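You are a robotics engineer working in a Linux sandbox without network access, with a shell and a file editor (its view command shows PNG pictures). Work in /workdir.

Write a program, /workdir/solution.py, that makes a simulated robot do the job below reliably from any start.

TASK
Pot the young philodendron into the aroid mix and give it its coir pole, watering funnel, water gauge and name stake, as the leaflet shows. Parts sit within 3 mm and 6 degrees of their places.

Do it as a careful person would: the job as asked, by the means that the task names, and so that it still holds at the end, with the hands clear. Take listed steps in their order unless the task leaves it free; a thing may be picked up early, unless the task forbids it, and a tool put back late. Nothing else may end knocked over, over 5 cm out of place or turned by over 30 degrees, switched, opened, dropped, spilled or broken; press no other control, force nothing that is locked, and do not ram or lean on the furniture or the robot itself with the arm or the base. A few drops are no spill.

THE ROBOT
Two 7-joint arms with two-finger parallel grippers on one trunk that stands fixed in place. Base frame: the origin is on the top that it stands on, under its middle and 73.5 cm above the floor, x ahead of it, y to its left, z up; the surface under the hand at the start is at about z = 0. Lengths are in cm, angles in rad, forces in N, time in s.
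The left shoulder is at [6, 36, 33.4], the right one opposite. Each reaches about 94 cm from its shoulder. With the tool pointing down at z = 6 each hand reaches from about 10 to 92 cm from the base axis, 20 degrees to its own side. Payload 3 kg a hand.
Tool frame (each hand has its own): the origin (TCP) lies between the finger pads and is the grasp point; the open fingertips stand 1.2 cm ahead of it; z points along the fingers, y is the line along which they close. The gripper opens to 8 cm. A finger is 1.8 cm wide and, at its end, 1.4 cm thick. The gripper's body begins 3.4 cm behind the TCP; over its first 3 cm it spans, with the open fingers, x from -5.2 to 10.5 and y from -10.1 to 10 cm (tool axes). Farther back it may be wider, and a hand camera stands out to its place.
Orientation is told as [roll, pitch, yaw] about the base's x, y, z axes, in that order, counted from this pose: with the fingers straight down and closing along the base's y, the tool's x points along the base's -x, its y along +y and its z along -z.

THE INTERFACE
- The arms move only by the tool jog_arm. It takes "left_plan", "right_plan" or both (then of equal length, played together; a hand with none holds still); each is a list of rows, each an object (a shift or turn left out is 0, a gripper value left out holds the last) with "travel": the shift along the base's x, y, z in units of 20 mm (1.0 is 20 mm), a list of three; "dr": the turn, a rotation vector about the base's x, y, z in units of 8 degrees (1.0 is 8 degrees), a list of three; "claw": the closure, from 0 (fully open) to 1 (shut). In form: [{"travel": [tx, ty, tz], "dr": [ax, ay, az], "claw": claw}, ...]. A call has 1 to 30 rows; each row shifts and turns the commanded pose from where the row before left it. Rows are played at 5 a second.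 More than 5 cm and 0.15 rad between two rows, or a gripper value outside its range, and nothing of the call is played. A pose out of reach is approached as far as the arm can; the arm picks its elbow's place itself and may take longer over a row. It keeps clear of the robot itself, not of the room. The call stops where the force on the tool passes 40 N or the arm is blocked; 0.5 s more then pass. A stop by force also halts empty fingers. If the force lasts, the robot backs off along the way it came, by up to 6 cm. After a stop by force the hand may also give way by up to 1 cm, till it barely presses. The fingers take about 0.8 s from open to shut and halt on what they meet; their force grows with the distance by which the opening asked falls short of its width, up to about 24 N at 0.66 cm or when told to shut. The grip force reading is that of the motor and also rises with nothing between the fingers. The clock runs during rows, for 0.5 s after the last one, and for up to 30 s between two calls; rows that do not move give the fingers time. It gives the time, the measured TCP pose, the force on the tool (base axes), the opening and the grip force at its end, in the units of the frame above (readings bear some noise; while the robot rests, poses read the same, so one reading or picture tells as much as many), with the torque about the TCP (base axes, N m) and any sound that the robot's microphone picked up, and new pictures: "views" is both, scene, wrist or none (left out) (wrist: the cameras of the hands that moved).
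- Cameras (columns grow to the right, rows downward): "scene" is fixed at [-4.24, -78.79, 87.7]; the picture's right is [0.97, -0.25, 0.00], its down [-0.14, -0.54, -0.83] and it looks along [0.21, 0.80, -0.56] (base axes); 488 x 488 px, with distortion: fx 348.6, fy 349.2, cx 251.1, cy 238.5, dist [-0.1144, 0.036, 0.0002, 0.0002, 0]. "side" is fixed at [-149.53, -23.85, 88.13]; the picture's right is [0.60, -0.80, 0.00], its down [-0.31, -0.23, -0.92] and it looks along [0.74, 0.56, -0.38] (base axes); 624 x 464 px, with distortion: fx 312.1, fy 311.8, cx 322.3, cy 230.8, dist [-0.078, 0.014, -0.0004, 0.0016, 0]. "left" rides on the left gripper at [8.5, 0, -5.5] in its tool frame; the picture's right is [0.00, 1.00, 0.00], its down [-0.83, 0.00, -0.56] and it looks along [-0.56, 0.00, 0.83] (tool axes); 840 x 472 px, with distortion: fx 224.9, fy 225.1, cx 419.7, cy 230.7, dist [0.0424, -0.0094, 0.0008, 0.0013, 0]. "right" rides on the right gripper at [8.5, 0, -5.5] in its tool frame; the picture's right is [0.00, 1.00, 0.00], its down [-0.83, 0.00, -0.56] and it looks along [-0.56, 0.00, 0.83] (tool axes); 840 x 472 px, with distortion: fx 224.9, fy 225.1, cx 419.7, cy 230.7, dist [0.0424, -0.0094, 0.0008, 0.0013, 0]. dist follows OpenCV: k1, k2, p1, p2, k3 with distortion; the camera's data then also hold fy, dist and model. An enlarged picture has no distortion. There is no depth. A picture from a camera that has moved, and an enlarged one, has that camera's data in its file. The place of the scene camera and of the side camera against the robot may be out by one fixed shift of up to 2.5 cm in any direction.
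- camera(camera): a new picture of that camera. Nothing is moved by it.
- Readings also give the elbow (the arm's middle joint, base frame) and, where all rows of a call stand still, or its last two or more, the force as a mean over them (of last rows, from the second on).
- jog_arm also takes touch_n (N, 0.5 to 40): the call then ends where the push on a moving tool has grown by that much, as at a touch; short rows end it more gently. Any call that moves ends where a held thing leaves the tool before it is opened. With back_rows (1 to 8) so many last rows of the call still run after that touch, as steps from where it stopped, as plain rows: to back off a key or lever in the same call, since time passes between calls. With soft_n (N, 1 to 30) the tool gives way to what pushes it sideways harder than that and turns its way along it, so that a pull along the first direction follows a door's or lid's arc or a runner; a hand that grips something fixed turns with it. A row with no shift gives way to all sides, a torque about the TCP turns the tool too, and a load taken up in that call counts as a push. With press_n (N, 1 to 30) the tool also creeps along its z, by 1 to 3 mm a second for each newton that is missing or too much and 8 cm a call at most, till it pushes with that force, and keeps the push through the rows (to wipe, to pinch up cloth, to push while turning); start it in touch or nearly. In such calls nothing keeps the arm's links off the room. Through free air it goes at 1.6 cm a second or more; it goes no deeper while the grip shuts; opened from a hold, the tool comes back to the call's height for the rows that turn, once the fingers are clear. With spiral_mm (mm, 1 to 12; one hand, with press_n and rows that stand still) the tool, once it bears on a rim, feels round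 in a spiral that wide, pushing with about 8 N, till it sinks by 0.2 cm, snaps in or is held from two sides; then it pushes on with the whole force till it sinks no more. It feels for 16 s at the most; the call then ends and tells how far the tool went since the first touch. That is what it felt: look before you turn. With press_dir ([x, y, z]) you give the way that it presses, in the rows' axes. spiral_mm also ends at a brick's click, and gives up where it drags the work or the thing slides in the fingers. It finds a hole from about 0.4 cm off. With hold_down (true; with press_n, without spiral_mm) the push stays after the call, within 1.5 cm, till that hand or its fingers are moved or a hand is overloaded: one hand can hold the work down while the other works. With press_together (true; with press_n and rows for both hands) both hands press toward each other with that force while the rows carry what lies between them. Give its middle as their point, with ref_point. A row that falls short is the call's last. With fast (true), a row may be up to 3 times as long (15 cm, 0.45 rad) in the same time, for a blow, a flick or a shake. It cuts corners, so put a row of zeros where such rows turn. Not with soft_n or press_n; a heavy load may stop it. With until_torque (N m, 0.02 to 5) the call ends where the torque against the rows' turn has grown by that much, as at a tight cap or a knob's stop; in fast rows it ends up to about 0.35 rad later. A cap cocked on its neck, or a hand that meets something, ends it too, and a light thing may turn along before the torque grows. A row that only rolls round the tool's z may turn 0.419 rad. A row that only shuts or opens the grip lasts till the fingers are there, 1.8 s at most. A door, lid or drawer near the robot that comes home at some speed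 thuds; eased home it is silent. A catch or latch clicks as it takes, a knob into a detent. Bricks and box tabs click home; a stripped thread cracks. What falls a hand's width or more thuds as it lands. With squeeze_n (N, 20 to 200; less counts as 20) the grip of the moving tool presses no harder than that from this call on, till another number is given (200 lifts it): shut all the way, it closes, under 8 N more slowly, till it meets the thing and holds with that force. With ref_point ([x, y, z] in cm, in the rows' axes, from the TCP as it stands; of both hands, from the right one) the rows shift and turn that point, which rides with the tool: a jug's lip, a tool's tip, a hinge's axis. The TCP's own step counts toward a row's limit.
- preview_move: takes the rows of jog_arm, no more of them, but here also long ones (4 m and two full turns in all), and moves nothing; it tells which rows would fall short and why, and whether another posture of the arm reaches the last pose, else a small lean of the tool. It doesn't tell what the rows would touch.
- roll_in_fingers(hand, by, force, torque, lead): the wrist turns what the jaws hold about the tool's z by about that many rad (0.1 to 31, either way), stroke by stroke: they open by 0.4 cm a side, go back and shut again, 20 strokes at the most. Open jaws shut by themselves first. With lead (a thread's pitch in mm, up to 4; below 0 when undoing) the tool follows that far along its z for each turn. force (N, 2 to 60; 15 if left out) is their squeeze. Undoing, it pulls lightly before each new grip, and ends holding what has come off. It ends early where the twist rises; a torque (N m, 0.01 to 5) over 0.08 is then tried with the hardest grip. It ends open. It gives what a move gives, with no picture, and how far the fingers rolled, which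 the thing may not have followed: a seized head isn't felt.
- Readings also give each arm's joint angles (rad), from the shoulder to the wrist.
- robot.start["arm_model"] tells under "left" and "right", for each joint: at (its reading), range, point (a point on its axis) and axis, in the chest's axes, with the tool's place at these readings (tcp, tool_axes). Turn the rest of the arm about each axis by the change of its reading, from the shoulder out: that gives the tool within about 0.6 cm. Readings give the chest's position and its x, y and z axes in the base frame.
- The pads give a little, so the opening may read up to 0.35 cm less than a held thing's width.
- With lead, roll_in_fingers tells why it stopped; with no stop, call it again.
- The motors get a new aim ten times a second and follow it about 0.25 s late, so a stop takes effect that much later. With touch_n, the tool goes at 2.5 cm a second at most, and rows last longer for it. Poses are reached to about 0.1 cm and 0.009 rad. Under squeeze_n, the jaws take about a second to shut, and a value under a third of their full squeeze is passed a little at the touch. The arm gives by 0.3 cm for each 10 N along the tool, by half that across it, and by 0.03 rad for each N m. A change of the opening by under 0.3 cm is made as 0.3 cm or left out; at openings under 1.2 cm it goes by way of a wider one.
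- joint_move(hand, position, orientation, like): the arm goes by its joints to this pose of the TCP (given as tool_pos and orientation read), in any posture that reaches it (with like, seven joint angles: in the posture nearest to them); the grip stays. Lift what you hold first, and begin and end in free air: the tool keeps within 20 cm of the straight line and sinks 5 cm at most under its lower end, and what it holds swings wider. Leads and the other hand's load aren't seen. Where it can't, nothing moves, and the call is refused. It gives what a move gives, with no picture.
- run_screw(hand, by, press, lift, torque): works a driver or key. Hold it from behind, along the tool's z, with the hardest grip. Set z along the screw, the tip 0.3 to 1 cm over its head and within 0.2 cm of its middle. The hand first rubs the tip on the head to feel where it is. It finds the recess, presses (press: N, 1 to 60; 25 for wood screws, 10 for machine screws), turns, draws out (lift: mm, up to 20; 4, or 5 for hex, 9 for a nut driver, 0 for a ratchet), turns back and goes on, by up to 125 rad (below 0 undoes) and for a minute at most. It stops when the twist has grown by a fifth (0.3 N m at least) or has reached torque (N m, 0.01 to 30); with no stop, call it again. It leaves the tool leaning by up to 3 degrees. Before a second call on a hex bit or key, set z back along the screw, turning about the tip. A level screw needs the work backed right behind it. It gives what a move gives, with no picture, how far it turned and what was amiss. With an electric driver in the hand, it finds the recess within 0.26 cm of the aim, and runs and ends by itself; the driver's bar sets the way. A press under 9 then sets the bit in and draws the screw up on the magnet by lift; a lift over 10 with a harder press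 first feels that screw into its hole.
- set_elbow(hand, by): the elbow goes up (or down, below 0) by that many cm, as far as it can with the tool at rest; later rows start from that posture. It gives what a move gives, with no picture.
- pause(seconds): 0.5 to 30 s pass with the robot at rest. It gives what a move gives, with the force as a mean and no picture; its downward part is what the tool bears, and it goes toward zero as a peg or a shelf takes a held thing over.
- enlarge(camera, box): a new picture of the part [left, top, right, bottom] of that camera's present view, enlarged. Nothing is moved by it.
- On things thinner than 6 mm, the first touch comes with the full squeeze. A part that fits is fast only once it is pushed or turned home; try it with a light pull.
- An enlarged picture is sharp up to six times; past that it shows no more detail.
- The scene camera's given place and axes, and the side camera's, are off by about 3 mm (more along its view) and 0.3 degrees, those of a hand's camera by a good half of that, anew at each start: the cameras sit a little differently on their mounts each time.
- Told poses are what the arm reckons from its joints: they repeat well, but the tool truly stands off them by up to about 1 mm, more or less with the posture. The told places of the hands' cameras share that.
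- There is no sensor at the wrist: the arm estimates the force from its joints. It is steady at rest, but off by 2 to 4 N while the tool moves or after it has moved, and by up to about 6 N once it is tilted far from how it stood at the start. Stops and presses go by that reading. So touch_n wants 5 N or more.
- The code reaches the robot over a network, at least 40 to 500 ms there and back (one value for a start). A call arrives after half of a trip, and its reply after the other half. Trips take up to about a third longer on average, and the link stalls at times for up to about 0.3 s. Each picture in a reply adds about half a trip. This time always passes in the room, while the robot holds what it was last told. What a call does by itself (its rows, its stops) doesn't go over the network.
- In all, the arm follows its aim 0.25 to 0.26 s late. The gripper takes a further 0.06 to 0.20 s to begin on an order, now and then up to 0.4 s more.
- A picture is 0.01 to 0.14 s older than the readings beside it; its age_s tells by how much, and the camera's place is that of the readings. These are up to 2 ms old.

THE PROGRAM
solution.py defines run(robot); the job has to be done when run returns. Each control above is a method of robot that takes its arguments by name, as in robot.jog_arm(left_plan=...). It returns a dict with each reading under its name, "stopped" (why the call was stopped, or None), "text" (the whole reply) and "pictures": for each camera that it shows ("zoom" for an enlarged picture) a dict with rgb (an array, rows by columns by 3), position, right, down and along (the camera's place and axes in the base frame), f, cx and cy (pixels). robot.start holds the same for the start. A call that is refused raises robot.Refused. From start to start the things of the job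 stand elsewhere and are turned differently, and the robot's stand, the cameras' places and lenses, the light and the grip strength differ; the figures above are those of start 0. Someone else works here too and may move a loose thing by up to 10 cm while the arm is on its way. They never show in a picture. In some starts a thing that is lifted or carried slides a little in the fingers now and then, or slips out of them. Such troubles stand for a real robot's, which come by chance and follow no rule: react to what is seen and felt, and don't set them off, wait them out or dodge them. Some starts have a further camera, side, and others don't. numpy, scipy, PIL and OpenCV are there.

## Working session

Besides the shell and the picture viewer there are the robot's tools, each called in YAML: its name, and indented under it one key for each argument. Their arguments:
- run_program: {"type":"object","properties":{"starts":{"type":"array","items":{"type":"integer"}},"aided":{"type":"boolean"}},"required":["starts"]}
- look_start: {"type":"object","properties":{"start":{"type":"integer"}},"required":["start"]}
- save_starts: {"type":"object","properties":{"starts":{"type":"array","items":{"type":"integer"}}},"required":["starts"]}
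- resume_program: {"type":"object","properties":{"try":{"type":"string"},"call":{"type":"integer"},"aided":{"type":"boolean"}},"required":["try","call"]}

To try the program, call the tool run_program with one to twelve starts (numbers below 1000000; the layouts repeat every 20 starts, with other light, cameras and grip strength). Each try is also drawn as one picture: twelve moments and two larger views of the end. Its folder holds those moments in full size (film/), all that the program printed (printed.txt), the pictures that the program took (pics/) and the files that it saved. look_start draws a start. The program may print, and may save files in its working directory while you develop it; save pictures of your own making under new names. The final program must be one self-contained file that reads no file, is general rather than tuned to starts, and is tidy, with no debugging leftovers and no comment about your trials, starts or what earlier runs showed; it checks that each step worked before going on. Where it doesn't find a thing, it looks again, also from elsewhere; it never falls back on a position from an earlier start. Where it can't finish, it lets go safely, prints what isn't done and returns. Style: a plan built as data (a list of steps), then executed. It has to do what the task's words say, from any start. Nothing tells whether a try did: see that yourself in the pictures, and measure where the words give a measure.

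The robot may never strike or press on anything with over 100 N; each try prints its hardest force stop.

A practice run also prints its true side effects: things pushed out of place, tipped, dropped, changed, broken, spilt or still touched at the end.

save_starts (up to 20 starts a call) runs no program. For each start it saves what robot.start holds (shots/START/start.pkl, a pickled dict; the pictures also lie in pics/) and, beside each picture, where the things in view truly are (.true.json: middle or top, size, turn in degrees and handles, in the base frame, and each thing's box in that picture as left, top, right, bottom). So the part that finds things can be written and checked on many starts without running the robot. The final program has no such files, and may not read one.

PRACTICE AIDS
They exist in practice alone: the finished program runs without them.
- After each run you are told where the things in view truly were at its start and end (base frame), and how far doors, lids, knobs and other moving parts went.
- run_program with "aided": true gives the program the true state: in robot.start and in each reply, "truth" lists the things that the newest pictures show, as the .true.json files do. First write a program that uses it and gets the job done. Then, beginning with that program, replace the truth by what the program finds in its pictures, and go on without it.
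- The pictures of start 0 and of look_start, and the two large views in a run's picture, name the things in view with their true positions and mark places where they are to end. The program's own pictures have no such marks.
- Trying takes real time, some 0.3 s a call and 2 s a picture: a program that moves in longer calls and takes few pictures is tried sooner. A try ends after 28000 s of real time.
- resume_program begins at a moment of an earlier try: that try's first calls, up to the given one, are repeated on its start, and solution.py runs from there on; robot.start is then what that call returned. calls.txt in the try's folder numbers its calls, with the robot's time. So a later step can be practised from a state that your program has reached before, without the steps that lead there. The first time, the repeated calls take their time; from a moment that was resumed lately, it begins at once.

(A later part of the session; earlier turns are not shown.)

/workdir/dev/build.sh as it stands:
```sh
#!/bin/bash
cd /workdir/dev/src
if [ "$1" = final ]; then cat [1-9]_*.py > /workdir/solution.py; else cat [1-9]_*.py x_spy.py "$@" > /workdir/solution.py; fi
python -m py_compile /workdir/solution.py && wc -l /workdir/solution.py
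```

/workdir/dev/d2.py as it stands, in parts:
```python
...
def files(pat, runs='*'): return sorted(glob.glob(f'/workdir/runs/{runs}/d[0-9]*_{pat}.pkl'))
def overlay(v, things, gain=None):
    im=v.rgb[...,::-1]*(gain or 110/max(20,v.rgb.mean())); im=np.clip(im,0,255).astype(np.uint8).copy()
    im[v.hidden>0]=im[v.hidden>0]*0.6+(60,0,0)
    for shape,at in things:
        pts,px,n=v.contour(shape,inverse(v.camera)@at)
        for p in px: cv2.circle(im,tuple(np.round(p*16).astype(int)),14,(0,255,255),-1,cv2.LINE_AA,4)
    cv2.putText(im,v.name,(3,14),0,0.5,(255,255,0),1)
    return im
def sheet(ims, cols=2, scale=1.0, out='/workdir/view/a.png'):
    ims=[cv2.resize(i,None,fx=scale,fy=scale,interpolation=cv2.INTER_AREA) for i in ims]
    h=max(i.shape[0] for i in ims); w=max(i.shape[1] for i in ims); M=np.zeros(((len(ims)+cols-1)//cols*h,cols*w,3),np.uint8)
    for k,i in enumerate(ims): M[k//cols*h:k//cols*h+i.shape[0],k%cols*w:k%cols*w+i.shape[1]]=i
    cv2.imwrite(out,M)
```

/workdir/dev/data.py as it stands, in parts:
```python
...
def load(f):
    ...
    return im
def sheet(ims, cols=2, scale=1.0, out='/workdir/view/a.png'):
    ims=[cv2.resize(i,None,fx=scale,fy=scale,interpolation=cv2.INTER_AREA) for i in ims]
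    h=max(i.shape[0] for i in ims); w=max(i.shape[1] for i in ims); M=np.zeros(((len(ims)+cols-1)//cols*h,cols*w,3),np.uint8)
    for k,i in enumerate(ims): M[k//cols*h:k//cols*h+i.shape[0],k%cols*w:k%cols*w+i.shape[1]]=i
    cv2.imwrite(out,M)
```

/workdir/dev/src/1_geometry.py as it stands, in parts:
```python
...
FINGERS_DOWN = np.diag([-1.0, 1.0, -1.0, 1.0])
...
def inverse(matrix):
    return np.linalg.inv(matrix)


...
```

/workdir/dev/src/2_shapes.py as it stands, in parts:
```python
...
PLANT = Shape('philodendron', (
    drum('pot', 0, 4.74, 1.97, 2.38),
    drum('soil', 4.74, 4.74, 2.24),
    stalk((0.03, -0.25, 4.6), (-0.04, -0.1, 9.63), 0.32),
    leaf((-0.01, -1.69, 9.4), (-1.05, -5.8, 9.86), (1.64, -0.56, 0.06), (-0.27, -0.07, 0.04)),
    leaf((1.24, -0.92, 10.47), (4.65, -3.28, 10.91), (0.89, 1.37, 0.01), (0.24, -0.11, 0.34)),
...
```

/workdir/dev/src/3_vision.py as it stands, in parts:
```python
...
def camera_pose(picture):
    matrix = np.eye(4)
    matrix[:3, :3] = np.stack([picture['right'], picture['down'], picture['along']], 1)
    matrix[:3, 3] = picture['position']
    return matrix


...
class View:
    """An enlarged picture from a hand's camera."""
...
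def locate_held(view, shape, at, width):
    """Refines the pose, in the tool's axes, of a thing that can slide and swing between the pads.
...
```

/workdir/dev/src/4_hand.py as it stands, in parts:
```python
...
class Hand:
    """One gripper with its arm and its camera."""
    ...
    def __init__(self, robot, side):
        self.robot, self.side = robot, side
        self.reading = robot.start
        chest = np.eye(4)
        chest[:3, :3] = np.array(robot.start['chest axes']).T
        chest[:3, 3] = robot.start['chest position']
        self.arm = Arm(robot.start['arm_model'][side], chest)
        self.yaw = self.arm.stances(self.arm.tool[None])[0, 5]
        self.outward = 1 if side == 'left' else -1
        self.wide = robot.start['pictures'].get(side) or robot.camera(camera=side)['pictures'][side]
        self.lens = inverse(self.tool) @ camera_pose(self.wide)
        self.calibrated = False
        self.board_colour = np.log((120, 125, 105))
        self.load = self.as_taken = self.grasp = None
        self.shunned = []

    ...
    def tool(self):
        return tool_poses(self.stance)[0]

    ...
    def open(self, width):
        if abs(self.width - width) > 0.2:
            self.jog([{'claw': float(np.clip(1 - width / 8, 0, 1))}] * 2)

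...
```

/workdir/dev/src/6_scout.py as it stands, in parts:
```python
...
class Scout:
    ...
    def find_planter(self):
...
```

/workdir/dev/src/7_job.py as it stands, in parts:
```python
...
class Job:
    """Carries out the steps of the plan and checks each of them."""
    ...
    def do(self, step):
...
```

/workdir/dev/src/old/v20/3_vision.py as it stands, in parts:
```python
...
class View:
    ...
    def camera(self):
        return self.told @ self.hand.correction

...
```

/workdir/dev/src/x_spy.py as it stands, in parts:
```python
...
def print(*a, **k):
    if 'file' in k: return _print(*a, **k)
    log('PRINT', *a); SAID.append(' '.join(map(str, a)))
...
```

run_program:
  starts: [304,305,306,307,308,309,310,311,312,313,314,315]

```text
start 304: the program ran to its end; ended at 462 s after 329 calls; force stops 0; side effects: none; picture: runs/043_start304/film.png
truly, at the start (base frame, cm): young philodendron middle [46.4, 13.9, 8.5], turned 1.0 degrees; coir pole section middle [32.9, -17.0, 5.4], turned -77.0 degrees; coir pole section middle [33.8, -25.2, 5.4], turned 16.0 degrees; coir pole section middle [42.0, -17.9, 5.4], turned 78.0 degrees; watering funnel middle [45.6, -37.3, 3.3], turned 95.0 degrees; water gauge middle [33.4, 36.5, 4.8], turned -26.0 degrees; bamboo name stake middle [43.1, 28.5, 4.9], turned -90.0 degrees; leaflet middle [64.4, 0.0, 13.3], turned -90.0 degrees
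truly, at the end (base frame, cm): young philodendron middle [30.0, -1.2, 14.1], turned -90.0 degrees; coir pole section middle [38.4, -1.5, 21.4], turned -77.0 degrees; coir pole section middle [38.5, -1.5, 28.4], turned 16.0 degrees; coir pole section middle [38.4, -1.5, 14.4], turned 33.0 degrees; watering funnel middle [38.5, -1.5, 33.3], turned 105.0 degrees; water gauge middle [36.5, -6.3, 10.6], turned -71.0 degrees; bamboo name stake middle [36.1, 3.2, 10.1], turned -91.0 degrees
All parts are in their places.

start 305: the program ran to its end; ended at 679 s after 450 calls; force stops 0; side effects: none; picture: runs/043_start305/film.png
truly, at the start (base frame, cm): young philodendron middle [30.6, 25.5, 8.5], turned 103.0 degrees; coir pole section middle [31.7, -11.1, 5.4], turned -11.0 degrees; coir pole section middle [26.1, -33.3, 5.4], turned -114.0 degrees; coir pole section middle [45.7, 5.4, 5.4], turned 119.0 degrees; watering funnel middle [40.1, -20.5, 3.3], turned 174.0 degrees; water gauge middle [30.9, 36.7, 4.8], turned -40.0 degrees; bamboo name stake middle [38.1, 33.5, 4.9], turned -90.0 degrees; leaflet middle [61.0, 6.3, 13.3], turned -90.0 degrees; glazed planter middle [30.0, 3.5, 6.4], turned -90.0 degrees
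truly, at the end (base frame, cm): young philodendron middle [25.1, 3.7, 14.1], turned -89.0 degrees; coir pole section middle [33.4, 3.5, 21.4], turned -19.0 degrees; coir pole section middle [33.4, 3.5, 28.4], turned -116.0 degrees; coir pole section middle [33.3, 3.5, 14.4], turned 114.0 degrees; watering funnel middle [33.5, 3.5, 33.3], turned 174.0 degrees; water gauge middle [31.6, -1.3, 10.6], turned -40.0 degrees; bamboo name stake middle [31.1, 8.2, 10.1], turned -90.0 degrees
first pole section: it is not in the fingers
second pole section: it is not in the fingers
second pole section: it is not in the fingers
third pole section: it has slid to the fingertips
All parts are in their places.

start 306: the program ran to its end; ended at 396 s after 262 calls; force stops 0; side effects: none; picture: runs/043_start306/film.png
truly, at the start (base frame, cm): young philodendron middle [31.6, 25.4, 8.5], turned -109.0 degrees; coir pole section middle [37.6, -15.0, 5.4], turned -110.0 degrees; coir pole section middle [31.7, -27.0, 5.4], turned -177.0 degrees; coir pole section middle [49.6, -15.5, 5.4], turned -43.0 degrees; watering funnel middle [42.7, -29.3, 3.3], turned -134.0 degrees; water gauge middle [36.8, 36.7, 4.8], turned 123.0 degrees; bamboo name stake middle [43.1, 33.5, 4.9], turned -90.0 degrees; leaflet middle [65.7, 3.4, 13.3], turned -93.0 degrees; glazed planter middle [35.0, 3.5, 6.4], turned -90.0 degrees; work board middle [36.2, 3.5, 1.8], turned -90.0 degrees
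truly, at the end (base frame, cm): young philodendron middle [28.2, 2.4, 12.0], turned 126.0 degrees; coir pole section middle [37.6, -15.0, 5.4], turned -110.0 degrees; coir pole section middle [31.7, -27.0, 5.4], turned -177.0 degrees; coir pole section middle [49.6, -15.5, 5.4], turned -43.0 degrees; watering funnel middle [42.7, -29.3, 3.3], turned -134.0 degrees; water gauge middle [36.8, 36.7, 4.8], turned 123.0 degrees; bamboo name stake middle [43.1, 33.5, 4.9], turned -90.0 degrees
philodendron: it is no longer where it was
philodendron: it does not show in its place
Stopped: Hopeless('no philodendron was found').
Not fitted: philodendron, water gauge, name stake, first pole section, second pole section, third pole section, funnel.

start 307: the program ran to its end; ended at 439 s after 331 calls; force stops 0; side effects: none; picture: runs/043_start307/film.png
truly, at the start (base frame, cm): young philodendron middle [37.1, 22.9, 8.5], turned 104.0 degrees; coir pole section middle [28.0, -10.0, 5.4], turned 110.0 degrees; coir pole section middle [28.4, -25.4, 5.4], turned 127.0 degrees; coir pole section middle [36.6, -12.0, 5.4], turned 152.0 degrees; watering funnel middle [36.7, -30.1, 3.3], turned 97.0 degrees; bamboo name stake middle [38.1, 33.5, 4.9], turned -90.0 degrees; leaflet middle [60.7, 3.0, 13.3], turned -93.0 degrees; glazed planter middle [30.0, 3.5, 6.4], turned -90.0 degrees; work board middle [31.2, 3.5, 1.8], turned -90.0 degrees
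truly, at the end (base frame, cm): young philodendron middle [25.0, 3.8, 14.1], turned -90.0 degrees; coir pole section middle [33.4, 3.4, 21.4], turned 110.0 degrees; coir pole section middle [33.4, 3.5, 28.4], turned 128.0 degrees; coir pole section middle [33.4, 3.5, 14.4], turned 121.0 degrees; watering funnel middle [33.5, 3.5, 33.3], turned 97.0 degrees; water gauge middle [31.5, -1.3, 10.6], turned -56.0 degrees; bamboo name stake middle [31.2, 8.2, 10.1], turned -91.0 degrees
All parts are in their places.

start 308: the program ran to its end; ended at 520 s after 337 calls; force stops 0; side effects: none; picture: runs/043_start308/film.png
truly, at the start (base frame, cm): young philodendron middle [46.7, 13.2, 8.5], turned 135.0 degrees; coir pole section middle [48.6, -10.5, 5.4], turned -28.0 degrees; coir pole section middle [35.4, -37.3, 5.4], turned -71.0 degrees; coir pole section middle [48.5, -2.1, 5.4], turned 75.0 degrees; watering funnel middle [48.2, -38.5, 3.3], turned -20.0 degrees; water gauge middle [40.7, 29.7, 4.8], turned 95.0 degrees; bamboo name stake middle [43.1, 23.5, 4.9], turned -90.0 degrees; leaflet middle [66.5, -2.8, 13.3], turned -91.0 degrees
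truly, at the end (base frame, cm): young philodendron middle [30.1, -6.2, 14.1], turned -90.0 degrees; coir pole section middle [38.4, -6.5, 21.4], turned -28.0 degrees; coir pole section middle [38.4, -6.5, 28.4], turned -71.0 degrees; coir pole section middle [38.4, -6.5, 14.4], turned 45.0 degrees; watering funnel middle [38.4, -6.5, 33.3], turned -19.0 degrees; water gauge middle [36.5, -11.3, 10.6], turned 20.0 degrees; bamboo name stake middle [36.1, -1.8, 10.1], turned -90.0 degrees
All parts are in their places.

start 309: the program ran to its end; ended at 469 s after 334 calls; force stops 0; side effects: none; picture: runs/043_start309/film.png
truly, at the start (base frame, cm): young philodendron middle [37.1, 20.0, 8.5], turned 17.0 degrees; coir pole section middle [41.0, -13.0, 5.4], turned -29.0 degrees; coir pole section middle [42.6, -21.8, 5.4], turned 113.0 degrees; coir pole section middle [31.3, -11.6, 5.4], turned 88.0 degrees; bamboo name stake middle [38.1, 33.5, 4.9], turned -90.0 degrees; leaflet middle [60.8, 5.6, 13.3], turned -89.0 degrees
truly, at the end (base frame, cm): young philodendron middle [25.0, 3.9, 14.1], turned -90.0 degrees; coir pole section middle [33.4, 3.4, 21.4], turned -29.0 degrees; coir pole section middle [33.4, 3.4, 28.4], turned 112.0 degrees; coir pole section middle [33.4, 3.5, 14.4], turned 73.0 degrees; watering funnel middle [33.4, 3.4, 33.3], turned -153.0 degrees; water gauge middle [31.5, -1.3, 10.6], turned -113.0 degrees; bamboo name stake middle [31.2, 8.2, 10.1], turned -90.0 degrees
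All parts are in their places.

start 310: the program ran to its end; ended at 497 s after 353 calls; force stops 0; side effects: none; picture: runs/043_start310/film.png
truly, at the start (base frame, cm): young philodendron middle [28.3, 23.6, 8.5], turned -112.0 degrees; coir pole section middle [24.8, -10.2, 5.4], turned -109.0 degrees; coir pole section middle [43.6, -29.9, 5.4], turned -166.0 degrees; coir pole section middle [39.8, -11.7, 5.4], turned -18.0 degrees; watering funnel middle [34.9, -28.2, 3.3], turned -38.0 degrees; water gauge middle [42.6, 28.7, 4.8], turned 75.0 degrees; bamboo name stake middle [38.1, 33.5, 4.9], turned -90.0 degrees; leaflet middle [60.4, 1.8, 13.3], turned -89.0 degrees
truly, at the end (base frame, cm): young philodendron middle [25.0, 3.8, 14.1], turned -90.0 degrees; coir pole section middle [33.3, 3.5, 21.4], turned -109.0 degrees; coir pole section middle [33.4, 3.6, 28.4], turned -167.0 degrees; coir pole section middle [33.4, 3.5, 14.4], turned -33.0 degrees; watering funnel middle [33.4, 3.6, 33.3], turned -39.0 degrees; water gauge middle [31.5, -1.3, 10.6], turned 75.0 degrees; bamboo name stake middle [31.2, 8.2, 10.1], turned -90.0 degrees
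All parts are in their places.

start 311: the program ran to its end; ended at 621 s after 446 calls; force stops 0; side effects: none; picture: runs/043_start311/film.png
truly, at the start (base frame, cm): young philodendron middle [29.8, 24.9, 8.5], turned -175.0 degrees; coir pole section middle [27.6, -13.7, 5.4], turned 46.0 degrees; coir pole section middle [29.5, -32.3, 5.4], turned 14.0 degrees; coir pole section middle [44.5, 3.5, 5.4], turned -105.0 degrees; watering funnel middle [47.3, -21.9, 3.3], turned 170.0 degrees; water gauge middle [41.0, 39.6, 4.8], turned -73.0 degrees; bamboo name stake middle [38.1, 33.5, 4.9], turned -90.0 degrees; leaflet middle [60.3, 8.8, 13.3], turned -91.0 degrees; glazed planter middle [29.9, 3.5, 6.4], turned -90.0 degrees; work board middle [31.2, 3.5, 1.8], turned -90.0 degrees
truly, at the end (base frame, cm): young philodendron middle [25.0, 3.8, 14.1], turned -91.0 degrees; coir pole section middle [33.3, 3.5, 21.4], turned 46.0 degrees; coir pole section middle [33.3, 3.6, 28.4], turned -30.0 degrees; coir pole section middle [33.3, 3.5, 14.4], turned -105.0 degrees; watering funnel middle [33.4, 3.5, 33.3], turned 169.0 degrees; water gauge middle [31.6, -1.3, 10.6], turned -103.0 degrees; bamboo name stake middle [31.1, 8.2, 10.1], turned -90.0 degrees
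third pole section: it is not in the fingers
third pole section: it is not in the fingers
All parts are in their places.

start 312: the program ran to its end; ended at 496 s after 340 calls; force stops 0; side effects: none; picture: runs/043_start312/film.png
truly, at the start (base frame, cm): young philodendron middle [26.1, 20.7, 8.5], turned 109.0 degrees; coir pole section middle [44.9, -10.6, 5.4], turned -158.0 degrees; coir pole section middle [23.4, -20.6, 5.4], turned -179.0 degrees; coir pole section middle [25.6, -10.4, 5.4], turned 55.0 degrees; watering funnel middle [41.1, -27.9, 3.3], turned -16.0 degrees; water gauge middle [43.4, 41.0, 4.8], turned 5.0 degrees; bamboo name stake middle [38.1, 33.5, 4.9], turned -90.0 degrees; leaflet middle [60.7, 3.9, 13.3], turned -91.0 degrees; glazed planter middle [29.9, 3.5, 6.4], turned -90.0 degrees
truly, at the end (base frame, cm): young philodendron middle [25.0, 3.8, 14.1], turned -90.0 degrees; coir pole section middle [33.4, 3.5, 14.4], turned -158.0 degrees; coir pole section middle [33.5, 3.5, 28.4], turned -179.0 degrees; coir pole section middle [33.4, 3.5, 21.4], turned 55.0 degrees; watering funnel middle [33.5, 3.5, 33.3], turned -16.0 degrees; water gauge middle [31.5, -1.3, 10.6], turned 5.0 degrees; bamboo name stake middle [31.1, 8.2, 10.1], turned -90.0 degrees
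All parts are in their places.

start 313: the program ran to its end; ended at 446 s after 331 calls; force stops 0; side effects: none; picture: runs/043_start313/film.png
truly, at the start (base frame, cm): young philodendron middle [34.6, 18.6, 8.5], turned 175.0 degrees; coir pole section middle [48.3, -6.3, 5.4], turned -107.0 degrees; coir pole section middle [47.0, -24.8, 5.4], turned -174.0 degrees; coir pole section middle [47.6, -15.2, 5.4], turned 171.0 degrees; watering funnel middle [50.8, -32.0, 3.3], turned -14.0 degrees; water gauge middle [34.4, 34.2, 4.8], turned -16.0 degrees; bamboo name stake middle [43.1, 28.5, 4.9], turned -90.0 degrees; leaflet middle [66.0, -6.5, 13.3], turned -90.0 degrees; glazed planter middle [35.0, -1.5, 6.4], turned -90.0 degrees; work board middle [36.2, -1.5, 1.8], turned -90.0 degrees
truly, at the end (base frame, cm): young philodendron middle [30.1, -1.2, 14.1], turned -90.0 degrees; coir pole section middle [38.3, -1.4, 21.4], turned -107.0 degrees; coir pole section middle [38.3, -1.4, 28.4], turned -175.0 degrees; coir pole section middle [38.3, -1.5, 14.4], turned -114.0 degrees; watering funnel middle [38.3, -1.4, 33.3], turned -14.0 degrees; water gauge middle [36.5, -6.3, 10.6], turned -15.0 degrees; bamboo name stake middle [36.1, 3.2, 10.1], turned -90.0 degrees
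All parts are in their places.

start 314: the program ran to its end; ended at 467 s after 332 calls; force stops 0; side effects: none; picture: runs/043_start314/film.png
truly, at the start (base frame, cm): young philodendron middle [32.7, 16.3, 8.5], turned 103.0 degrees; coir pole section middle [28.9, -23.5, 5.4], turned -90.0 degrees; coir pole section middle [49.5, -30.6, 5.4], turned -14.0 degrees; coir pole section middle [46.2, -20.0, 5.4], turned 72.0 degrees; watering funnel middle [37.7, -31.2, 3.3], turned -24.0 degrees; water gauge middle [33.3, 30.9, 4.8], turned 32.0 degrees; bamboo name stake middle [43.1, 23.5, 4.9], turned -90.0 degrees; leaflet middle [64.1, -4.9, 13.3], turned -90.0 degrees; glazed planter middle [35.0, -6.5, 6.4], turned -90.0 degrees
truly, at the end (base frame, cm): young philodendron middle [30.1, -6.2, 14.1], turned -90.0 degrees; coir pole section middle [38.4, -6.5, 28.4], turned -90.0 degrees; coir pole section middle [38.4, -6.5, 21.4], turned -14.0 degrees; coir pole section middle [38.3, -6.5, 14.4], turned 117.0 degrees; watering funnel middle [38.4, -6.5, 33.3], turned -18.0 degrees; water gauge middle [36.5, -11.3, 10.6], turned 18.0 degrees; bamboo name stake middle [36.1, -1.8, 10.1], turned -90.0 degrees
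All parts are in their places.

start 315: the program ran to its end; ended at 1443 s after 911 calls; force stops 0; side effects: none; picture: runs/043_start315/film.png
truly, at the start (base frame, cm): young philodendron middle [42.2, 24.6, 8.5], turned -101.0 degrees; coir pole section middle [27.6, -16.7, 5.4], turned 103.0 degrees; coir pole section middle [25.7, -31.3, 5.4], turned 108.0 degrees; coir pole section middle [45.2, -13.4, 5.4], turned -171.0 degrees; watering funnel middle [38.5, -34.0, 3.3], turned 119.0 degrees; water gauge middle [30.8, 38.4, 4.8], turned 95.0 degrees; bamboo name stake middle [38.1, 33.5, 4.9], turned -90.0 degrees; leaflet middle [60.8, -0.4, 13.3], turned -88.0 degrees; glazed planter middle [30.0, 3.5, 6.4], turned -90.0 degrees; work board middle [31.2, 3.5, 1.8], turned -90.0 degrees
truly, at the end (base frame, cm): young philodendron middle [25.0, 3.9, 14.1], turned -90.0 degrees; coir pole section middle [33.4, 3.5, 14.4], turned 88.0 degrees; coir pole section middle [33.4, 3.4, 21.4], turned 135.0 degrees; coir pole section middle [33.4, 3.4, 28.4], turned -105.0 degrees; watering funnel middle [33.4, 3.5, 33.3], turned 119.0 degrees; water gauge middle [31.5, -1.3, 10.6], turned 42.0 degrees; bamboo name stake middle [31.2, 8.2, 10.1], turned -90.0 degrees
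name stake: it is not in the fingers
name stake: it is no longer where it was
name stake: the left hand was stopped: it fell short of its goal
name stake: it is not in the fingers
first pole section: it is not in the fingers
second pole section: it is not in the fingers
second pole section: it is not in the fingers
second pole section: it is not in the fingers
third pole section: something is in the way of the fingers
third pole section: it is not in the fingers
All parts are in their places.
```

```bash
cd /workdir && ls runs/043_start306; sed -n 1,95p runs/043_start306/calls.txt | cut -c1-110 | grep -v "preview\|pause" | tail -52
```

```text
calls.txt
film
film.png
pics
printed.txt
solution.py
21 27.8 s jog_arm
22 31.0 s jog_arm
23 31.9 s jog_arm
25 36.2 s jog_arm
26 37.0 s jog_arm
27 38.5 s jog_arm
29 39.7 s enlarge
30 42.0 s jog_arm
32 43.2 s enlarge
34 50.1 s jog_arm
35 51.5 s jog_arm
36 53.5 s jog_arm
37 54.9 s jog_arm
41 56.4 s enlarge
43 59.1 s jog_arm
44 65.8 s jog_arm
45 66.8 s jog_arm
46 67.6 s jog_arm
48 70.2 s jog_arm
49 71.9 s jog_arm
51 73.1 s enlarge
53 81.4 s jog_arm
54 83.6 s jog_arm
55 85.2 s jog_arm
56 86.6 s jog_arm
60 88.0 s enlarge
61 90.4 s jog_arm
63 91.7 s enlarge
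64 94.0 s jog_arm
66 95.2 s enlarge
67 96.4 s jog_arm
68 98.7 s jog_arm
69 100.5 s jog_arm
71 101.7 s enlarge
73 104.5 s jog_arm
74 107.5 s jog_arm
75 108.3 s jog_arm
77 109.5 s enlarge
79 110.9 s enlarge
80 112.3 s jog_arm
81 113.9 s jog_arm
83 115.8 s jog_arm
84 118.7 s jog_arm
85 120.3 s jog_arm
86 121.7 s jog_arm
88 123.6 s jog_arm
89 126.2 s jog_arm
90 130.4 s jog_arm
91 131.7 s jog_arm
92 133.1 s jog_arm
94 135.0 s jog_arm
95 137.3 s jog_arm
```

View /workdir/runs/043_start306/film.png

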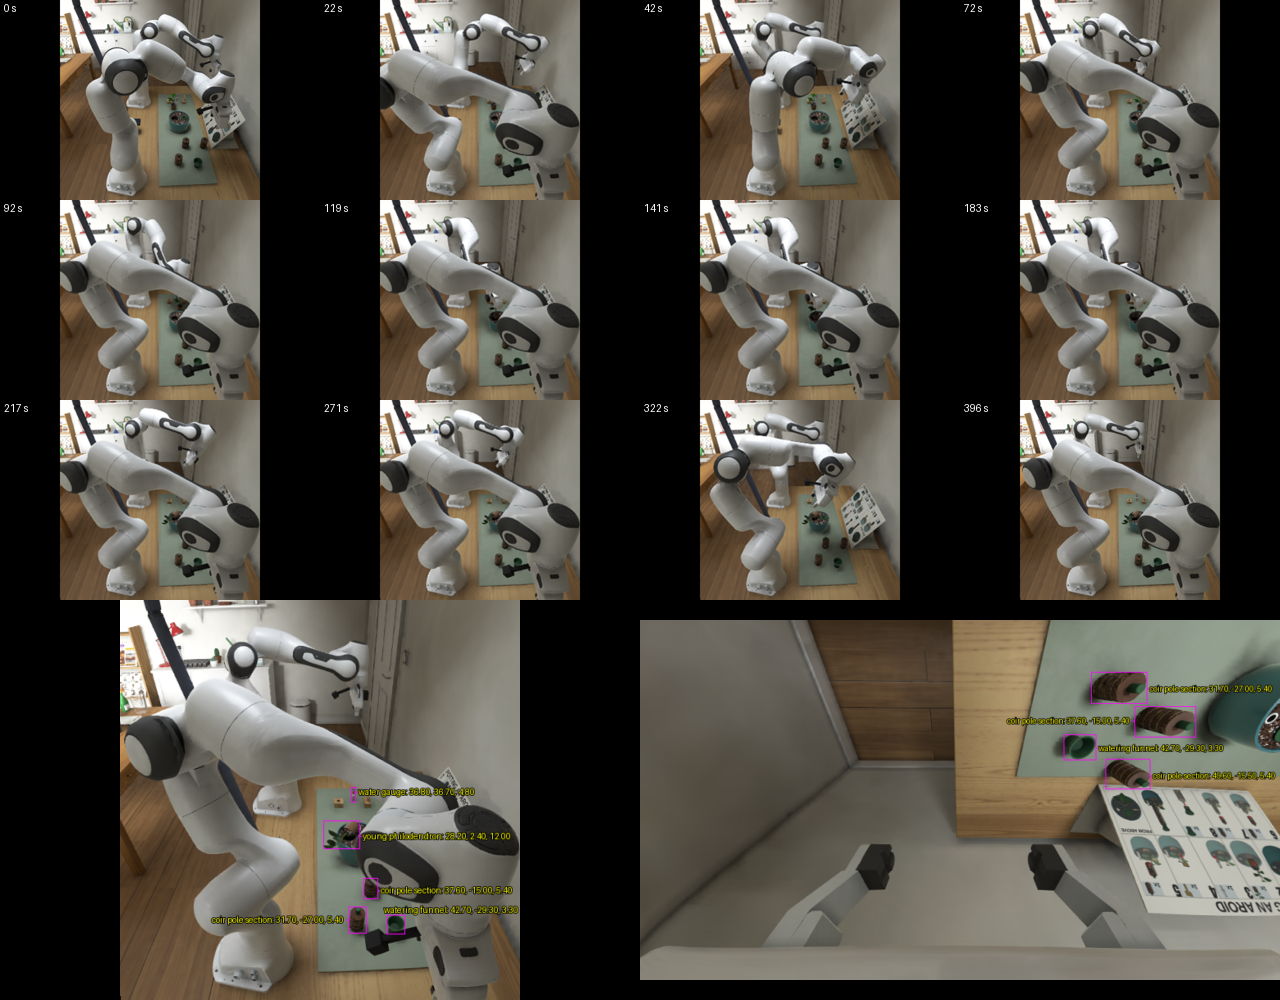

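```bash
cd /workdir && ls runs/043_start306/pics/*_zoom.png | xargs -n1 basename | sort -n | tr '\n' ' '; python - <<'E'
import cv2,glob,numpy as np,json,os
fs=sorted(glob.glob('runs/043_start306/pics/*_zoom.png'),key=lambda f:int(os.path.basename(f).split('_')[0]))
fs=[f for f in fs if int(os.path.basename(f).split('_')[0])>=66][:12]
W,H=380,240; M=np.zeros((3*H,4*W,3),np.uint8)
for k,f in enumerate(fs):
    im=cv2.imread(f); s=min(W/im.shape[1],H/im.shape[0]); im=cv2.resize(im,None,fx=s,fy=s,interpolation=cv2.INTER_AREA)
    cv2.putText(im,os.path.basename(f),(3,14),0,.5,(0,255,255),1); M[k//4*H:k//4*H+im.shape[0],k%4*W:k%4*W+im.shape[1]]=im
    j=json.load(open(f[:-4]+'.json')); print(os.path.basename(f),np.round(j['position'],1),np.round(j['along'],2))
cv2.imwrite('view/a.png',M)
E
```

```text
013_zoom.png 017_zoom.png 023_zoom.png 035_zoom.png 039_zoom.png 050_zoom.png 062_zoom.png 073_zoom.png 076_zoom.png 080_zoom.png 086_zoom.png 093_zoom.png 096_zoom.png 132_zoom.png 135_zoom.png 166_zoom.png 175_zoom.png 186_zoom.png 196_zoom.png 206_zoom.png 216_zoom.png 225_zoom.png 231_zoom.png 240_zoom.png 249_zoom.png 258_zoom.png 267_zoom.png 277_zoom.png 286_zoom.png 296_zoom.png 073_zoom.png [46.  21.8 25.3] [-0.63  0.08 -0.77]
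076_zoom.png [45.9 21.7 22.3] [-0.63  0.09 -0.78]
080_zoom.png [45.5 21.7 19.4] [-0.62  0.09 -0.78]
086_zoom.png [45.5 21.7 22.8] [-0.63  0.09 -0.78]
093_zoom.png [38.2  5.8 32.5] [-0.49 -0.15 -0.86]
096_zoom.png [38.2  5.8 32.5] [-0.49 -0.15 -0.86]
132_zoom.png [38.2  5.7 32.7] [-0.48 -0.14 -0.86]
135_zoom.png [38.2  5.7 32.6] [-0.48 -0.14 -0.86]
166_zoom.png [38.1  5.2 31.8] [-0.49 -0.14 -0.86]
175_zoom.png [36.1 23.4 53.3] [-0.  0. -1.]
186_zoom.png [ 35.8 -16.2  53.2] [ 0. -0. -1.]
196_zoom.png [44.8 19.7 53.4] [-0.  0. -1.]
```

View /workdir/view/a.png

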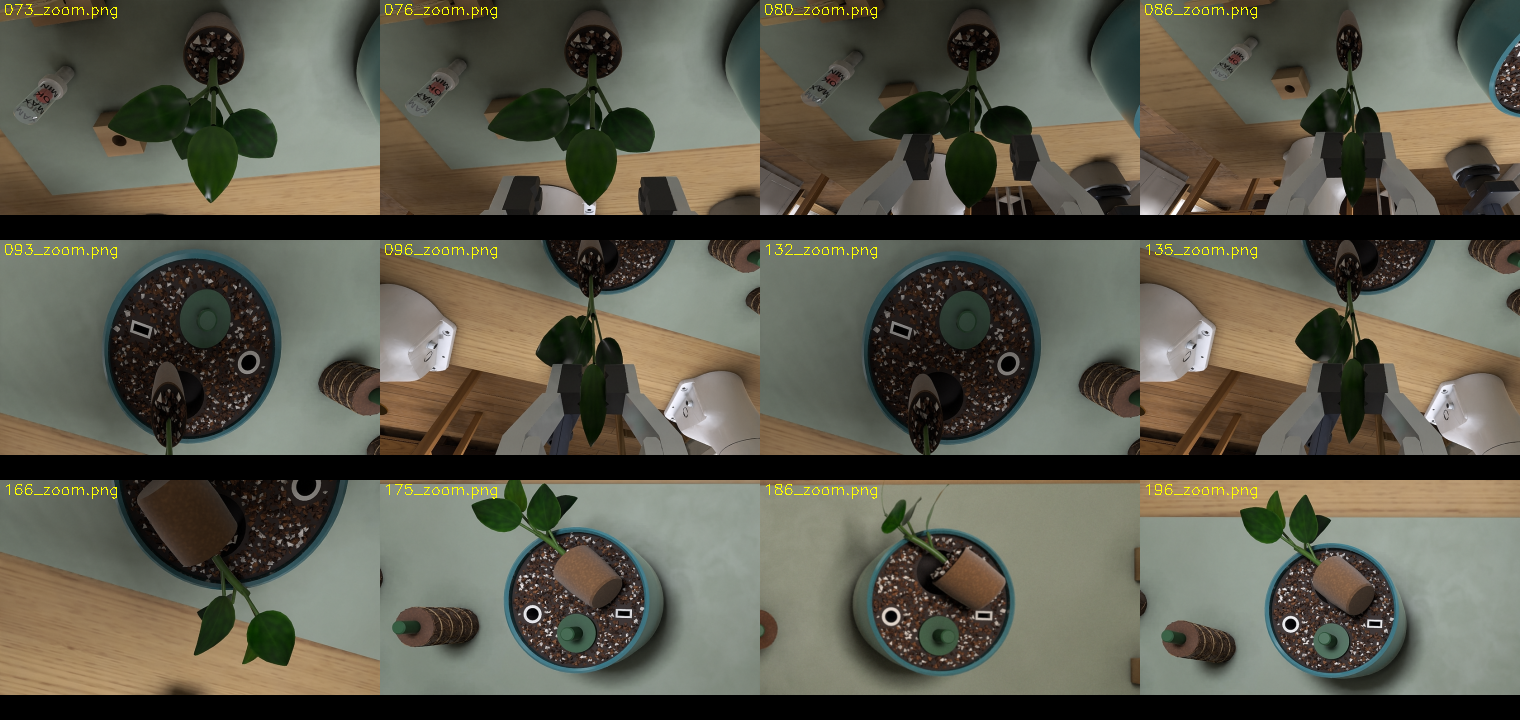

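```bash
cd /workdir && dev/build.sh
```

```text
1866 /workdir/solution.py
```

run_program:
  starts: [306]
  aided: true

```text
start 306: the program ran to its end; ended at 577 s after 409 calls; force stops 0; side effects: none; picture: runs/044_start306/film.png
truly, at the start (base frame, cm): young philodendron middle [31.6, 25.4, 8.5], turned -109.0 degrees; coir pole section middle [37.6, -15.0, 5.4], turned -110.0 degrees; coir pole section middle [31.7, -27.0, 5.4], turned -177.0 degrees; coir pole section middle [49.6, -15.5, 5.4], turned -43.0 degrees; watering funnel middle [42.7, -29.3, 3.3], turned -134.0 degrees; water gauge middle [36.8, 36.7, 4.8], turned 123.0 degrees; bamboo name stake middle [43.1, 33.5, 4.9], turned -90.0 degrees; leaflet middle [65.7, 3.4, 13.3], turned -93.0 degrees; glazed planter middle [35.0, 3.5, 6.4], turned -90.0 degrees; work board middle [36.2, 3.5, 1.8], turned -90.0 degrees
truly, at the end (base frame, cm): young philodendron middle [30.1, 3.8, 14.1], turned -91.0 degrees; coir pole section middle [38.4, 3.5, 21.4], turned -109.0 degrees; coir pole section middle [38.5, 3.6, 28.4], turned -177.0 degrees; coir pole section middle [38.4, 3.5, 14.4], turned -42.0 degrees; watering funnel middle [38.5, 3.5, 33.3], turned -134.0 degrees; water gauge middle [36.5, -1.3, 10.6], turned 108.0 degrees; bamboo name stake middle [36.1, 8.2, 10.1], turned -90.0 degrees
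1 troubles; All parts are in their places. calls 409 t 576.6 cpu 40
```

```bash
cd /workdir && cp dev/final_v43.py solution.py; d=$(ls -d runs/*_start306 | tail -1); echo $d; grep "PRINT\|GRASP\|HELD\|held fit\|LOWER\|SIGHT p" $d/log.txt | cut -c1-170 | head -34
```

```text
runs/044_start306
[19 p3] GRASP 0s right philodendron tilt 0 at [31.7  25.38  8.45] grip 0 [32. 25. 15.] [  0.  10. 173.] -> planter0 [30.  3. 20.] [ -0.  10. 192.]
[41 p6] SIGHT philodendron False [33.2  24.49  0.89] err [ 4.48 -2.41 -0.01] tilt 0.0/0 yaw -108.6/-103.0 
[41 p6] PRINT philodendron: it is no longer where it was
[51 p7] GRASP 0s right philodendron tilt 0 at [27.16 27.79  8.46] grip 0 [27. 27. 15.] [ -0.  -0. 179.] -> planter0 [30.  3. 20.] [ -0.   0. 192.]
[63 p8] SIGHT philodendron True [28.77 27.1   0.94] err [-0.05  0.02  0.04] tilt 0.0/0 yaw -102.4/-103.0 
[66 p9] SIGHT philodendron True [28.78 27.11  0.95] err [-0.04  0.02  0.05] tilt 0.0/0 yaw -102.2/-103.0 
[69 p10] SIGHT philodendron True [28.77 27.13  0.96] err [-0.05  0.04  0.06] tilt 0.0/0 yaw -102.2/-103.0 
[75 p11]     held fit 0.39 foot [-0.23  0.   -0.01] swing 1.1 before err [ 0.02 -0.14 -0.01] tilt 0.4/2 yaw -107.7/-108.0
[75 p11] HELD slid -0.04 err [-0.06 -0.14  0.03] tilt 0.8/2 yaw -107.7/-108.0
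[81 p12] SIGHT planter True [34.95  3.54  0.94] err [-0.05  0.04  0.04] tilt 0.0/0 yaw -89.6/-90.0 
[83 p13]     held fit 0.56 foot [0.09 0.   0.02] swing 1.2 before err [-0.06 -0.08 -0.07] tilt 0.3/1 yaw -90.4/-93.0
[83 p13] HELD slid 0.02 err [-0.12 -0.1  -0.12] tilt 1.3/1 yaw -90.4/-93.0
[88 p13] LOWER philodendron gap -0.03 [0.07 0.05]
[92 p14] SIGHT philodendron True [31.81  3.59  6.53] err [-0.01 -0.06  0.01] tilt 0.3/0 yaw -96.4/-97.0 misfit 1.71
[92 p14] GRASP 0s left philodendron tilt 0 at [30.11  4.16 14.08] grip 0 [30.  4. 20.] [   0.   10. -174.] -> planter0 [30.  3. 20.] [   0.   10. -168.]
[106 p15] SIGHT philodendron True [31.85  3.55  6.51] err [ 0.03 -0.09 -0.01] tilt 0.3/0 yaw -96.7/-97.0 misfit 1.77
[109 p16] SIGHT philodendron True [31.84  3.53  6.48] err [ 0.02 -0.11 -0.03] tilt 0.3/0 yaw -96.7/-97.0 misfit 1.79
[112 p17] SIGHT philodendron True [31.82  3.55  6.47] err [ 0.   -0.1  -0.04] tilt 0.3/0 yaw -96.7/-97.0 misfit 1.78
[117 p18]     held fit 0.40 foot [ 0.01  0.   -0.03] swing 0.4 before err [ 0.04  0.06 -0.08] tilt 1.1/1 yaw -102.1/-100.0
[117 p18] HELD slid 0.00 err [ 0.04  0.06 -0.08] tilt 1.1/1 yaw -102.1/-100.0
[123 p19] SIGHT planter True [35.02  3.47  0.93] err [ 0.12 -0.03  0.03] tilt 0.0/0 yaw -89.9/-90.0 
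[125 p20]     held fit 0.51 foot [-0.    0.   -0.01] swing 0.1 before err [-0.02  0.16 -0.08] tilt 0.3/1 yaw -89.2/-89.0
[125 p20] HELD slid 0.00 err [-0.02  0.16 -0.08] tilt 0.3/1 yaw -89.2/-89.0
[130 p20] LOWER philodendron gap -0.02 [-0.06 -0.08]
[134 p21] SIGHT philodendron True [31.96  3.37  6.5 ] err [ 0.02 -0.05 -0.  ] tilt 0.2/0 yaw -91.2/-91.0 misfit 0.32
[142 p22] GRASP 1s left gauge tilt 0 at [36.75 36.75  4.64] grip 0 [37. 37.  7.] [ 0. 15. 15.] -> planter0 [37. -1. 13.] [-0. 15.  0.]
[161 p26]     held fit 0.74 foot [ 0.03  0.   -0.01] swing 0.1 before err [ 0.05  0.06 -0.05] tilt 0.0/0
[161 p26] HELD slid 0.00 err [ 0.05  0.06 -0.05] tilt 0.0/0
[167 p27] SIGHT planter True [34.97  3.51  0.91] err [0.07 0.01 0.01] tilt 0.0/0 yaw -90.0/-90.0 
[169 p28]     held fit 0.67 foot [ 0.04  0.   -0.01] swing 0.2 before err [ 0.12  0.02 -0.04] tilt 0.1/0
[169 p28] HELD slid 0.00 err [ 0.12  0.02 -0.04] tilt 0.1/0
[174 p28] LOWER gauge gap -0.07 [ 0.03 -0.03]
[185 p30] GRASP 0s left stake tilt 0 at [42.78 33.58  4.84] grip 0 [43. 34.  7.] [-0. 60. 87.] -> planter0 [36.  9. 13.] [-0. 60. 90.]
[204 p34]     held fit 0.59 foot [ 0.02  0.   -0.01] swing 0.0 before err [ 0.04 -0.02 -0.09] tilt 0.1/0 yaw -90.2/-90.0
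```

```bash
cd /workdir && cat > dev/src/x_exp.py <<'E'

def execute(self, plan):
    self.scout.find_planter()
    self.do(plan[0])
Job.execute = execute
E
dev/build.sh x_exp.py
```

```text
1871 /workdir/solution.py
```

resume_program:
  try: "043_start306"
  call: 49
  aided: true

```text
start 306: the program crashed; ended at 72 s after 1 calls; force stops 0; side effects: none; picture: runs/045_start306/film.png
truly, at the start (base frame, cm): young philodendron middle [31.6, 25.4, 8.5], turned -109.0 degrees; coir pole section middle [37.6, -15.0, 5.4], turned -110.0 degrees; coir pole section middle [31.7, -27.0, 5.4], turned -177.0 degrees; coir pole section middle [49.6, -15.5, 5.4], turned -43.0 degrees; watering funnel middle [42.7, -29.3, 3.3], turned -134.0 degrees; water gauge middle [36.8, 36.7, 4.8], turned 123.0 degrees; bamboo name stake middle [43.1, 33.5, 4.9], turned -90.0 degrees; leaflet middle [65.7, 3.4, 13.3], turned -93.0 degrees; glazed planter middle [35.0, 3.5, 6.4], turned -90.0 degrees; work board middle [36.2, 3.5, 1.8], turned -90.0 degrees
truly, at the end (base frame, cm): young philodendron middle [36.6, 23.6, 8.5], turned -110.0 degrees; coir pole section middle [37.6, -15.0, 5.4], turned -110.0 degrees; coir pole section middle [31.7, -27.0, 5.4], turned -177.0 degrees; coir pole section middle [49.6, -15.5, 5.4], turned -43.0 degrees; watering funnel middle [42.7, -29.3, 3.3], turned -134.0 degrees; water gauge middle [36.8, 36.7, 4.8], turned 123.0 degrees; bamboo name stake middle [43.1, 33.5, 4.9], turned -90.0 degrees; glazed planter middle [35.0, 3.5, 6.4], turned -90.0 degrees; work board middle [36.2, 3.5, 1.8], turned -90.0 degrees
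-1 troubles; [] calls 1 t 71.9 cpu 0
Traceback (most recent call last):
  File "solution.py", line 1865, in run
    try: _run(SPY)
         ~~~~^^^^^
  File "solution.py", line 1764, in run
    job = Job(robot)
  File "solution.py", line 1573, in __init__
    self.scout = Scout(robot)
                 ~~~~~^^^^^^^
  File "solution.py", line 1829, in new
    out = old(*a, **k)
  File "solution.py", line 1365, in __init__
    self.hands = [Hand(robot, side) for side in ('left', 'right')]
                  ~~~~^^^^^^^^^^^^^
  File "solution.py", line 795, in __init__
    self.wide = robot.start['pictures'].get(side) or robot.camera(camera=side)['pictures'][side]
                                                     ~~~~~~~~~~~~^^^^^^^^^^^^^
  File "solution.py", line 1810, in call
    bench=self.bench.board and [(t.shape.name, t.at, t.seat and t.seat.depth, t in self.bench.fitted.values()) for t in self.bench.things() + [self.bench.board] if t],
          ^^^^^^^^^^^^^^^^
AttributeError: 'function' object has no attribute 'board'
```

```bash
cd /workdir && cp dev/final_v43.py solution.py; d=$(ls -dt runs/*306* | head -1); echo $d; grep "PRINT\|GRASP\|HELD\|held fit\|LOWER\|SIGHT p" $d/log.txt | cut -c1-170 | head -30
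```

```text
runs/045_start306
```

```bash
cd /workdir && sed -n 30,42p dev/src/x_spy.py | cut -c1-150; python - <<'E'
s=open('dev/src/x_exp.py').read()
s+='''
_init = Hand.__init__
def init(self, robot, side):
    raw = [v for v in vars(robot).values() if hasattr(v, 'jog_arm')][0]
    if side not in robot.start['pictures']: robot.start['pictures'][side] = raw.camera(camera=side)['pictures'][side]
    _init(self, robot, side)
Hand.__init__ = init
'''
open('dev/src/x_exp.py','w').write(s)
E
dev/build.sh x_exp.py
```

```text
                self.truth = out.get('truth', [])
                for c, pic in out['pictures'].items():
                    self.n += 1
                    f = 'd%03d_%s' % (self.n, self.tag)
                    cv2.imwrite(f + '.png', pic['rgb'][..., ::-1])
                    meta = {k: v for k, v in pic.items() if k != 'rgb'}
                    h = self.hands.get(kw.get('camera'))
                    pickle.dump(dict(meta=meta, truth=self.truth, side=kw.get('camera'), box=kw.get('box'),
                                     hand=h and dict(mount=h.lens, correction=np.eye(4), board_colour=h.board_colour, load=h.load and (h.load.shape.na
                                     bench=self.bench.board and [(t.shape.name, t.at, t.seat and t.seat.depth, t in self.bench.fitted.values()) for t 
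                                     reading={k: v for k, v in self.last.items() if k not in ('pictures', 'truth', 'arm_model')}), open(f + '.pkl', 'w
            return out
        return call
1878 /workdir/solution.py
```

resume_program:
  try: "043_start306"
  call: 49
  aided: true

```text
start 306: the program ran to its end; ended at 154 s after 58 calls; force stops 0; side effects: none; picture: runs/046_start306/film.png
truly, at the start (base frame, cm): young philodendron middle [31.6, 25.4, 8.5], turned -109.0 degrees; coir pole section middle [37.6, -15.0, 5.4], turned -110.0 degrees; coir pole section middle [31.7, -27.0, 5.4], turned -177.0 degrees; coir pole section middle [49.6, -15.5, 5.4], turned -43.0 degrees; watering funnel middle [42.7, -29.3, 3.3], turned -134.0 degrees; water gauge middle [36.8, 36.7, 4.8], turned 123.0 degrees; bamboo name stake middle [43.1, 33.5, 4.9], turned -90.0 degrees; leaflet middle [65.7, 3.4, 13.3], turned -93.0 degrees; glazed planter middle [35.0, 3.5, 6.4], turned -90.0 degrees; work board middle [36.2, 3.5, 1.8], turned -90.0 degrees
truly, at the end (base frame, cm): young philodendron middle [30.0, 3.8, 14.1], turned -91.0 degrees; coir pole section middle [37.6, -15.0, 5.4], turned -110.0 degrees; coir pole section middle [31.7, -27.0, 5.4], turned -177.0 degrees; coir pole section middle [49.6, -15.5, 5.4], turned -43.0 degrees; watering funnel middle [42.7, -29.3, 3.3], turned -134.0 degrees; water gauge middle [36.8, 36.7, 4.8], turned 123.0 degrees; bamboo name stake middle [43.1, 33.5, 4.9], turned -90.0 degrees
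0 troubles; Not fitted: water gauge, name stake, first pole section, second pole section, third pole section, funnel. calls 56 t 154.1 cpu 8
```

```bash
cd /workdir && cp dev/final_v43.py solution.py; d=$(ls -dt runs/*306* | head -1); echo $d; grep "PRINT\|GRASP\|HELD\|held fit\|LOWER\|SIGHT p" $d/log.txt | cut -c1-170 | head -30
```

```text
runs/046_start306
[15 p3] GRASP 0s left philodendron tilt 0 at [36.59 23.64  8.46] grip 0 [37. 23. 15.] [  -0.   -5. -188.] -> planter0 [30.  3. 20.] [  -0.   -5. -168.]
[24 p4] SIGHT philodendron True [38.15 22.64  0.89] err [-0.06 -0.02 -0.01] tilt 0.0/0 yaw -110.0/-110.0 
[27 p5] SIGHT philodendron True [38.18 22.66  0.88] err [-0.03 -0.01 -0.02] tilt 0.0/0 yaw -110.0/-110.0 
[30 p6] SIGHT philodendron True [38.17 22.68  0.88] err [-0.04  0.01 -0.02] tilt 0.0/0 yaw -110.0/-110.0 
[35 p7]     held fit 0.42 foot [0.01 0.   0.01] swing 0.8 before err [ 0.05 -0.15 -0.02] tilt 0.9/1 yaw -115.4/-112.0
[35 p7] HELD slid 0.00 err [ 0.05 -0.15 -0.02] tilt 0.9/1 yaw -115.4/-112.0
[41 p8] SIGHT planter True [34.98  3.49  0.92] err [-0.02 -0.01  0.02] tilt 0.0/0 yaw -89.9/-90.0 
[43 p9]     held fit 0.47 foot [-0.01  0.    0.01] swing 0.2 before err [-0.01 -0.02 -0.01] tilt 0.3/1 yaw -90.0/-89.0
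[43 p9] HELD slid 0.00 err [-0.01 -0.02 -0.01] tilt 0.3/1 yaw -90.0/-89.0
[48 p9] LOWER philodendron gap -0.03 [-0.01 -0.09]
[52 p10] SIGHT philodendron True [31.82  3.39  6.48] err [-0.03 -0.04 -0.03] tilt 0.2/0 yaw -90.8/-91.0 misfit 0.23
[56 p10] PRINT Not fitted: water gauge, name stake, first pole section, second pole section, third pole section, funnel.
```

```bash
cd /workdir && cat > dev/t_306.py <<'E'
exec(open('/workdir/dev/d2.py').read())
import json
good=[load(f) for f in files('held*','046_start306')]
g=good[0]; nominal=inverse(g.hand.tool)@camera_pose(g.d['meta']); at0=g.hand.load[1]
def failed(n):
    j=json.load(open(f'/workdir/runs/043_start306/pics/{n:03d}_zoom.json')); j['rgb']=cv2.imread(f'/workdir/runs/043_start306/pics/{n:03d}_zoom.png')[...,::-1]
    h=copy.copy(g.hand); h.tool=camera_pose(j)@inverse(nominal); v=View(j,h); v.name=f'failed {n}'; return v
bad=[failed(n) for n in (86,96,135)]
if __name__=='__main__':
  ims=[]
  for v in [good[0],bad[0],good[1],bad[1],bad[2]]:
    s,at=locate_held(v,PLANT,at0,2.6); off=at@inverse(at0)
    print(v.name,'w',v.hand.width,'tool',v.hand.tool[:3,3],np.degrees(Rotation.from_matrix((v.hand.tool@FINGERS_DOWN)[:3,:3]).as_euler('xyz')),'support %.2f'%s,'foot',(at-at0)[:3,3],'swing %.1f'%np.degrees(Rotation.from_matrix(off[:3,:3]).as_rotvec()[1]))
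    S=np.diag([1,min(1,1.13*v.hand.width/2.6),1,1])
    ims.append(overlay(v,[(PLANT,v.hand.tool@S@at0)])[:,230:610])
  sheet(ims,cols=5,scale=0.8)
E
python dev/t_306.py
```

```text
046_start306/d007_held_philodendron w 1.11 tool [36.64 22.96 18.05] [  0.29  -5.33 172.12] support 0.42 foot [0.01 0.   0.01] swing -0.8
failed 86 w 1.11 tool [36.62 22.94 18.04] [ -0.01  -4.97 171.95] support 0.30 foot [ 0.41  0.   -0.33] swing 0.7
046_start306/d009_held_philodendron w 1.11 tool [30.23  3.28 26.25] [  -0.69   -5.1  -162.38] support 0.47 foot [-0.01  0.    0.01] swing -0.2
failed 96 w 1.11 tool [30.33  3.31 26.56] [  -0.55    3.25 -162.24] support 0.35 foot [-0.15  0.    0.07] swing -0.6
failed 135 w 1.11 tool [30.42  3.24 26.59] [  -0.82    3.89 -162.1 ] support 0.37 foot [-1.95  0.    0.62] swing -7.9
```

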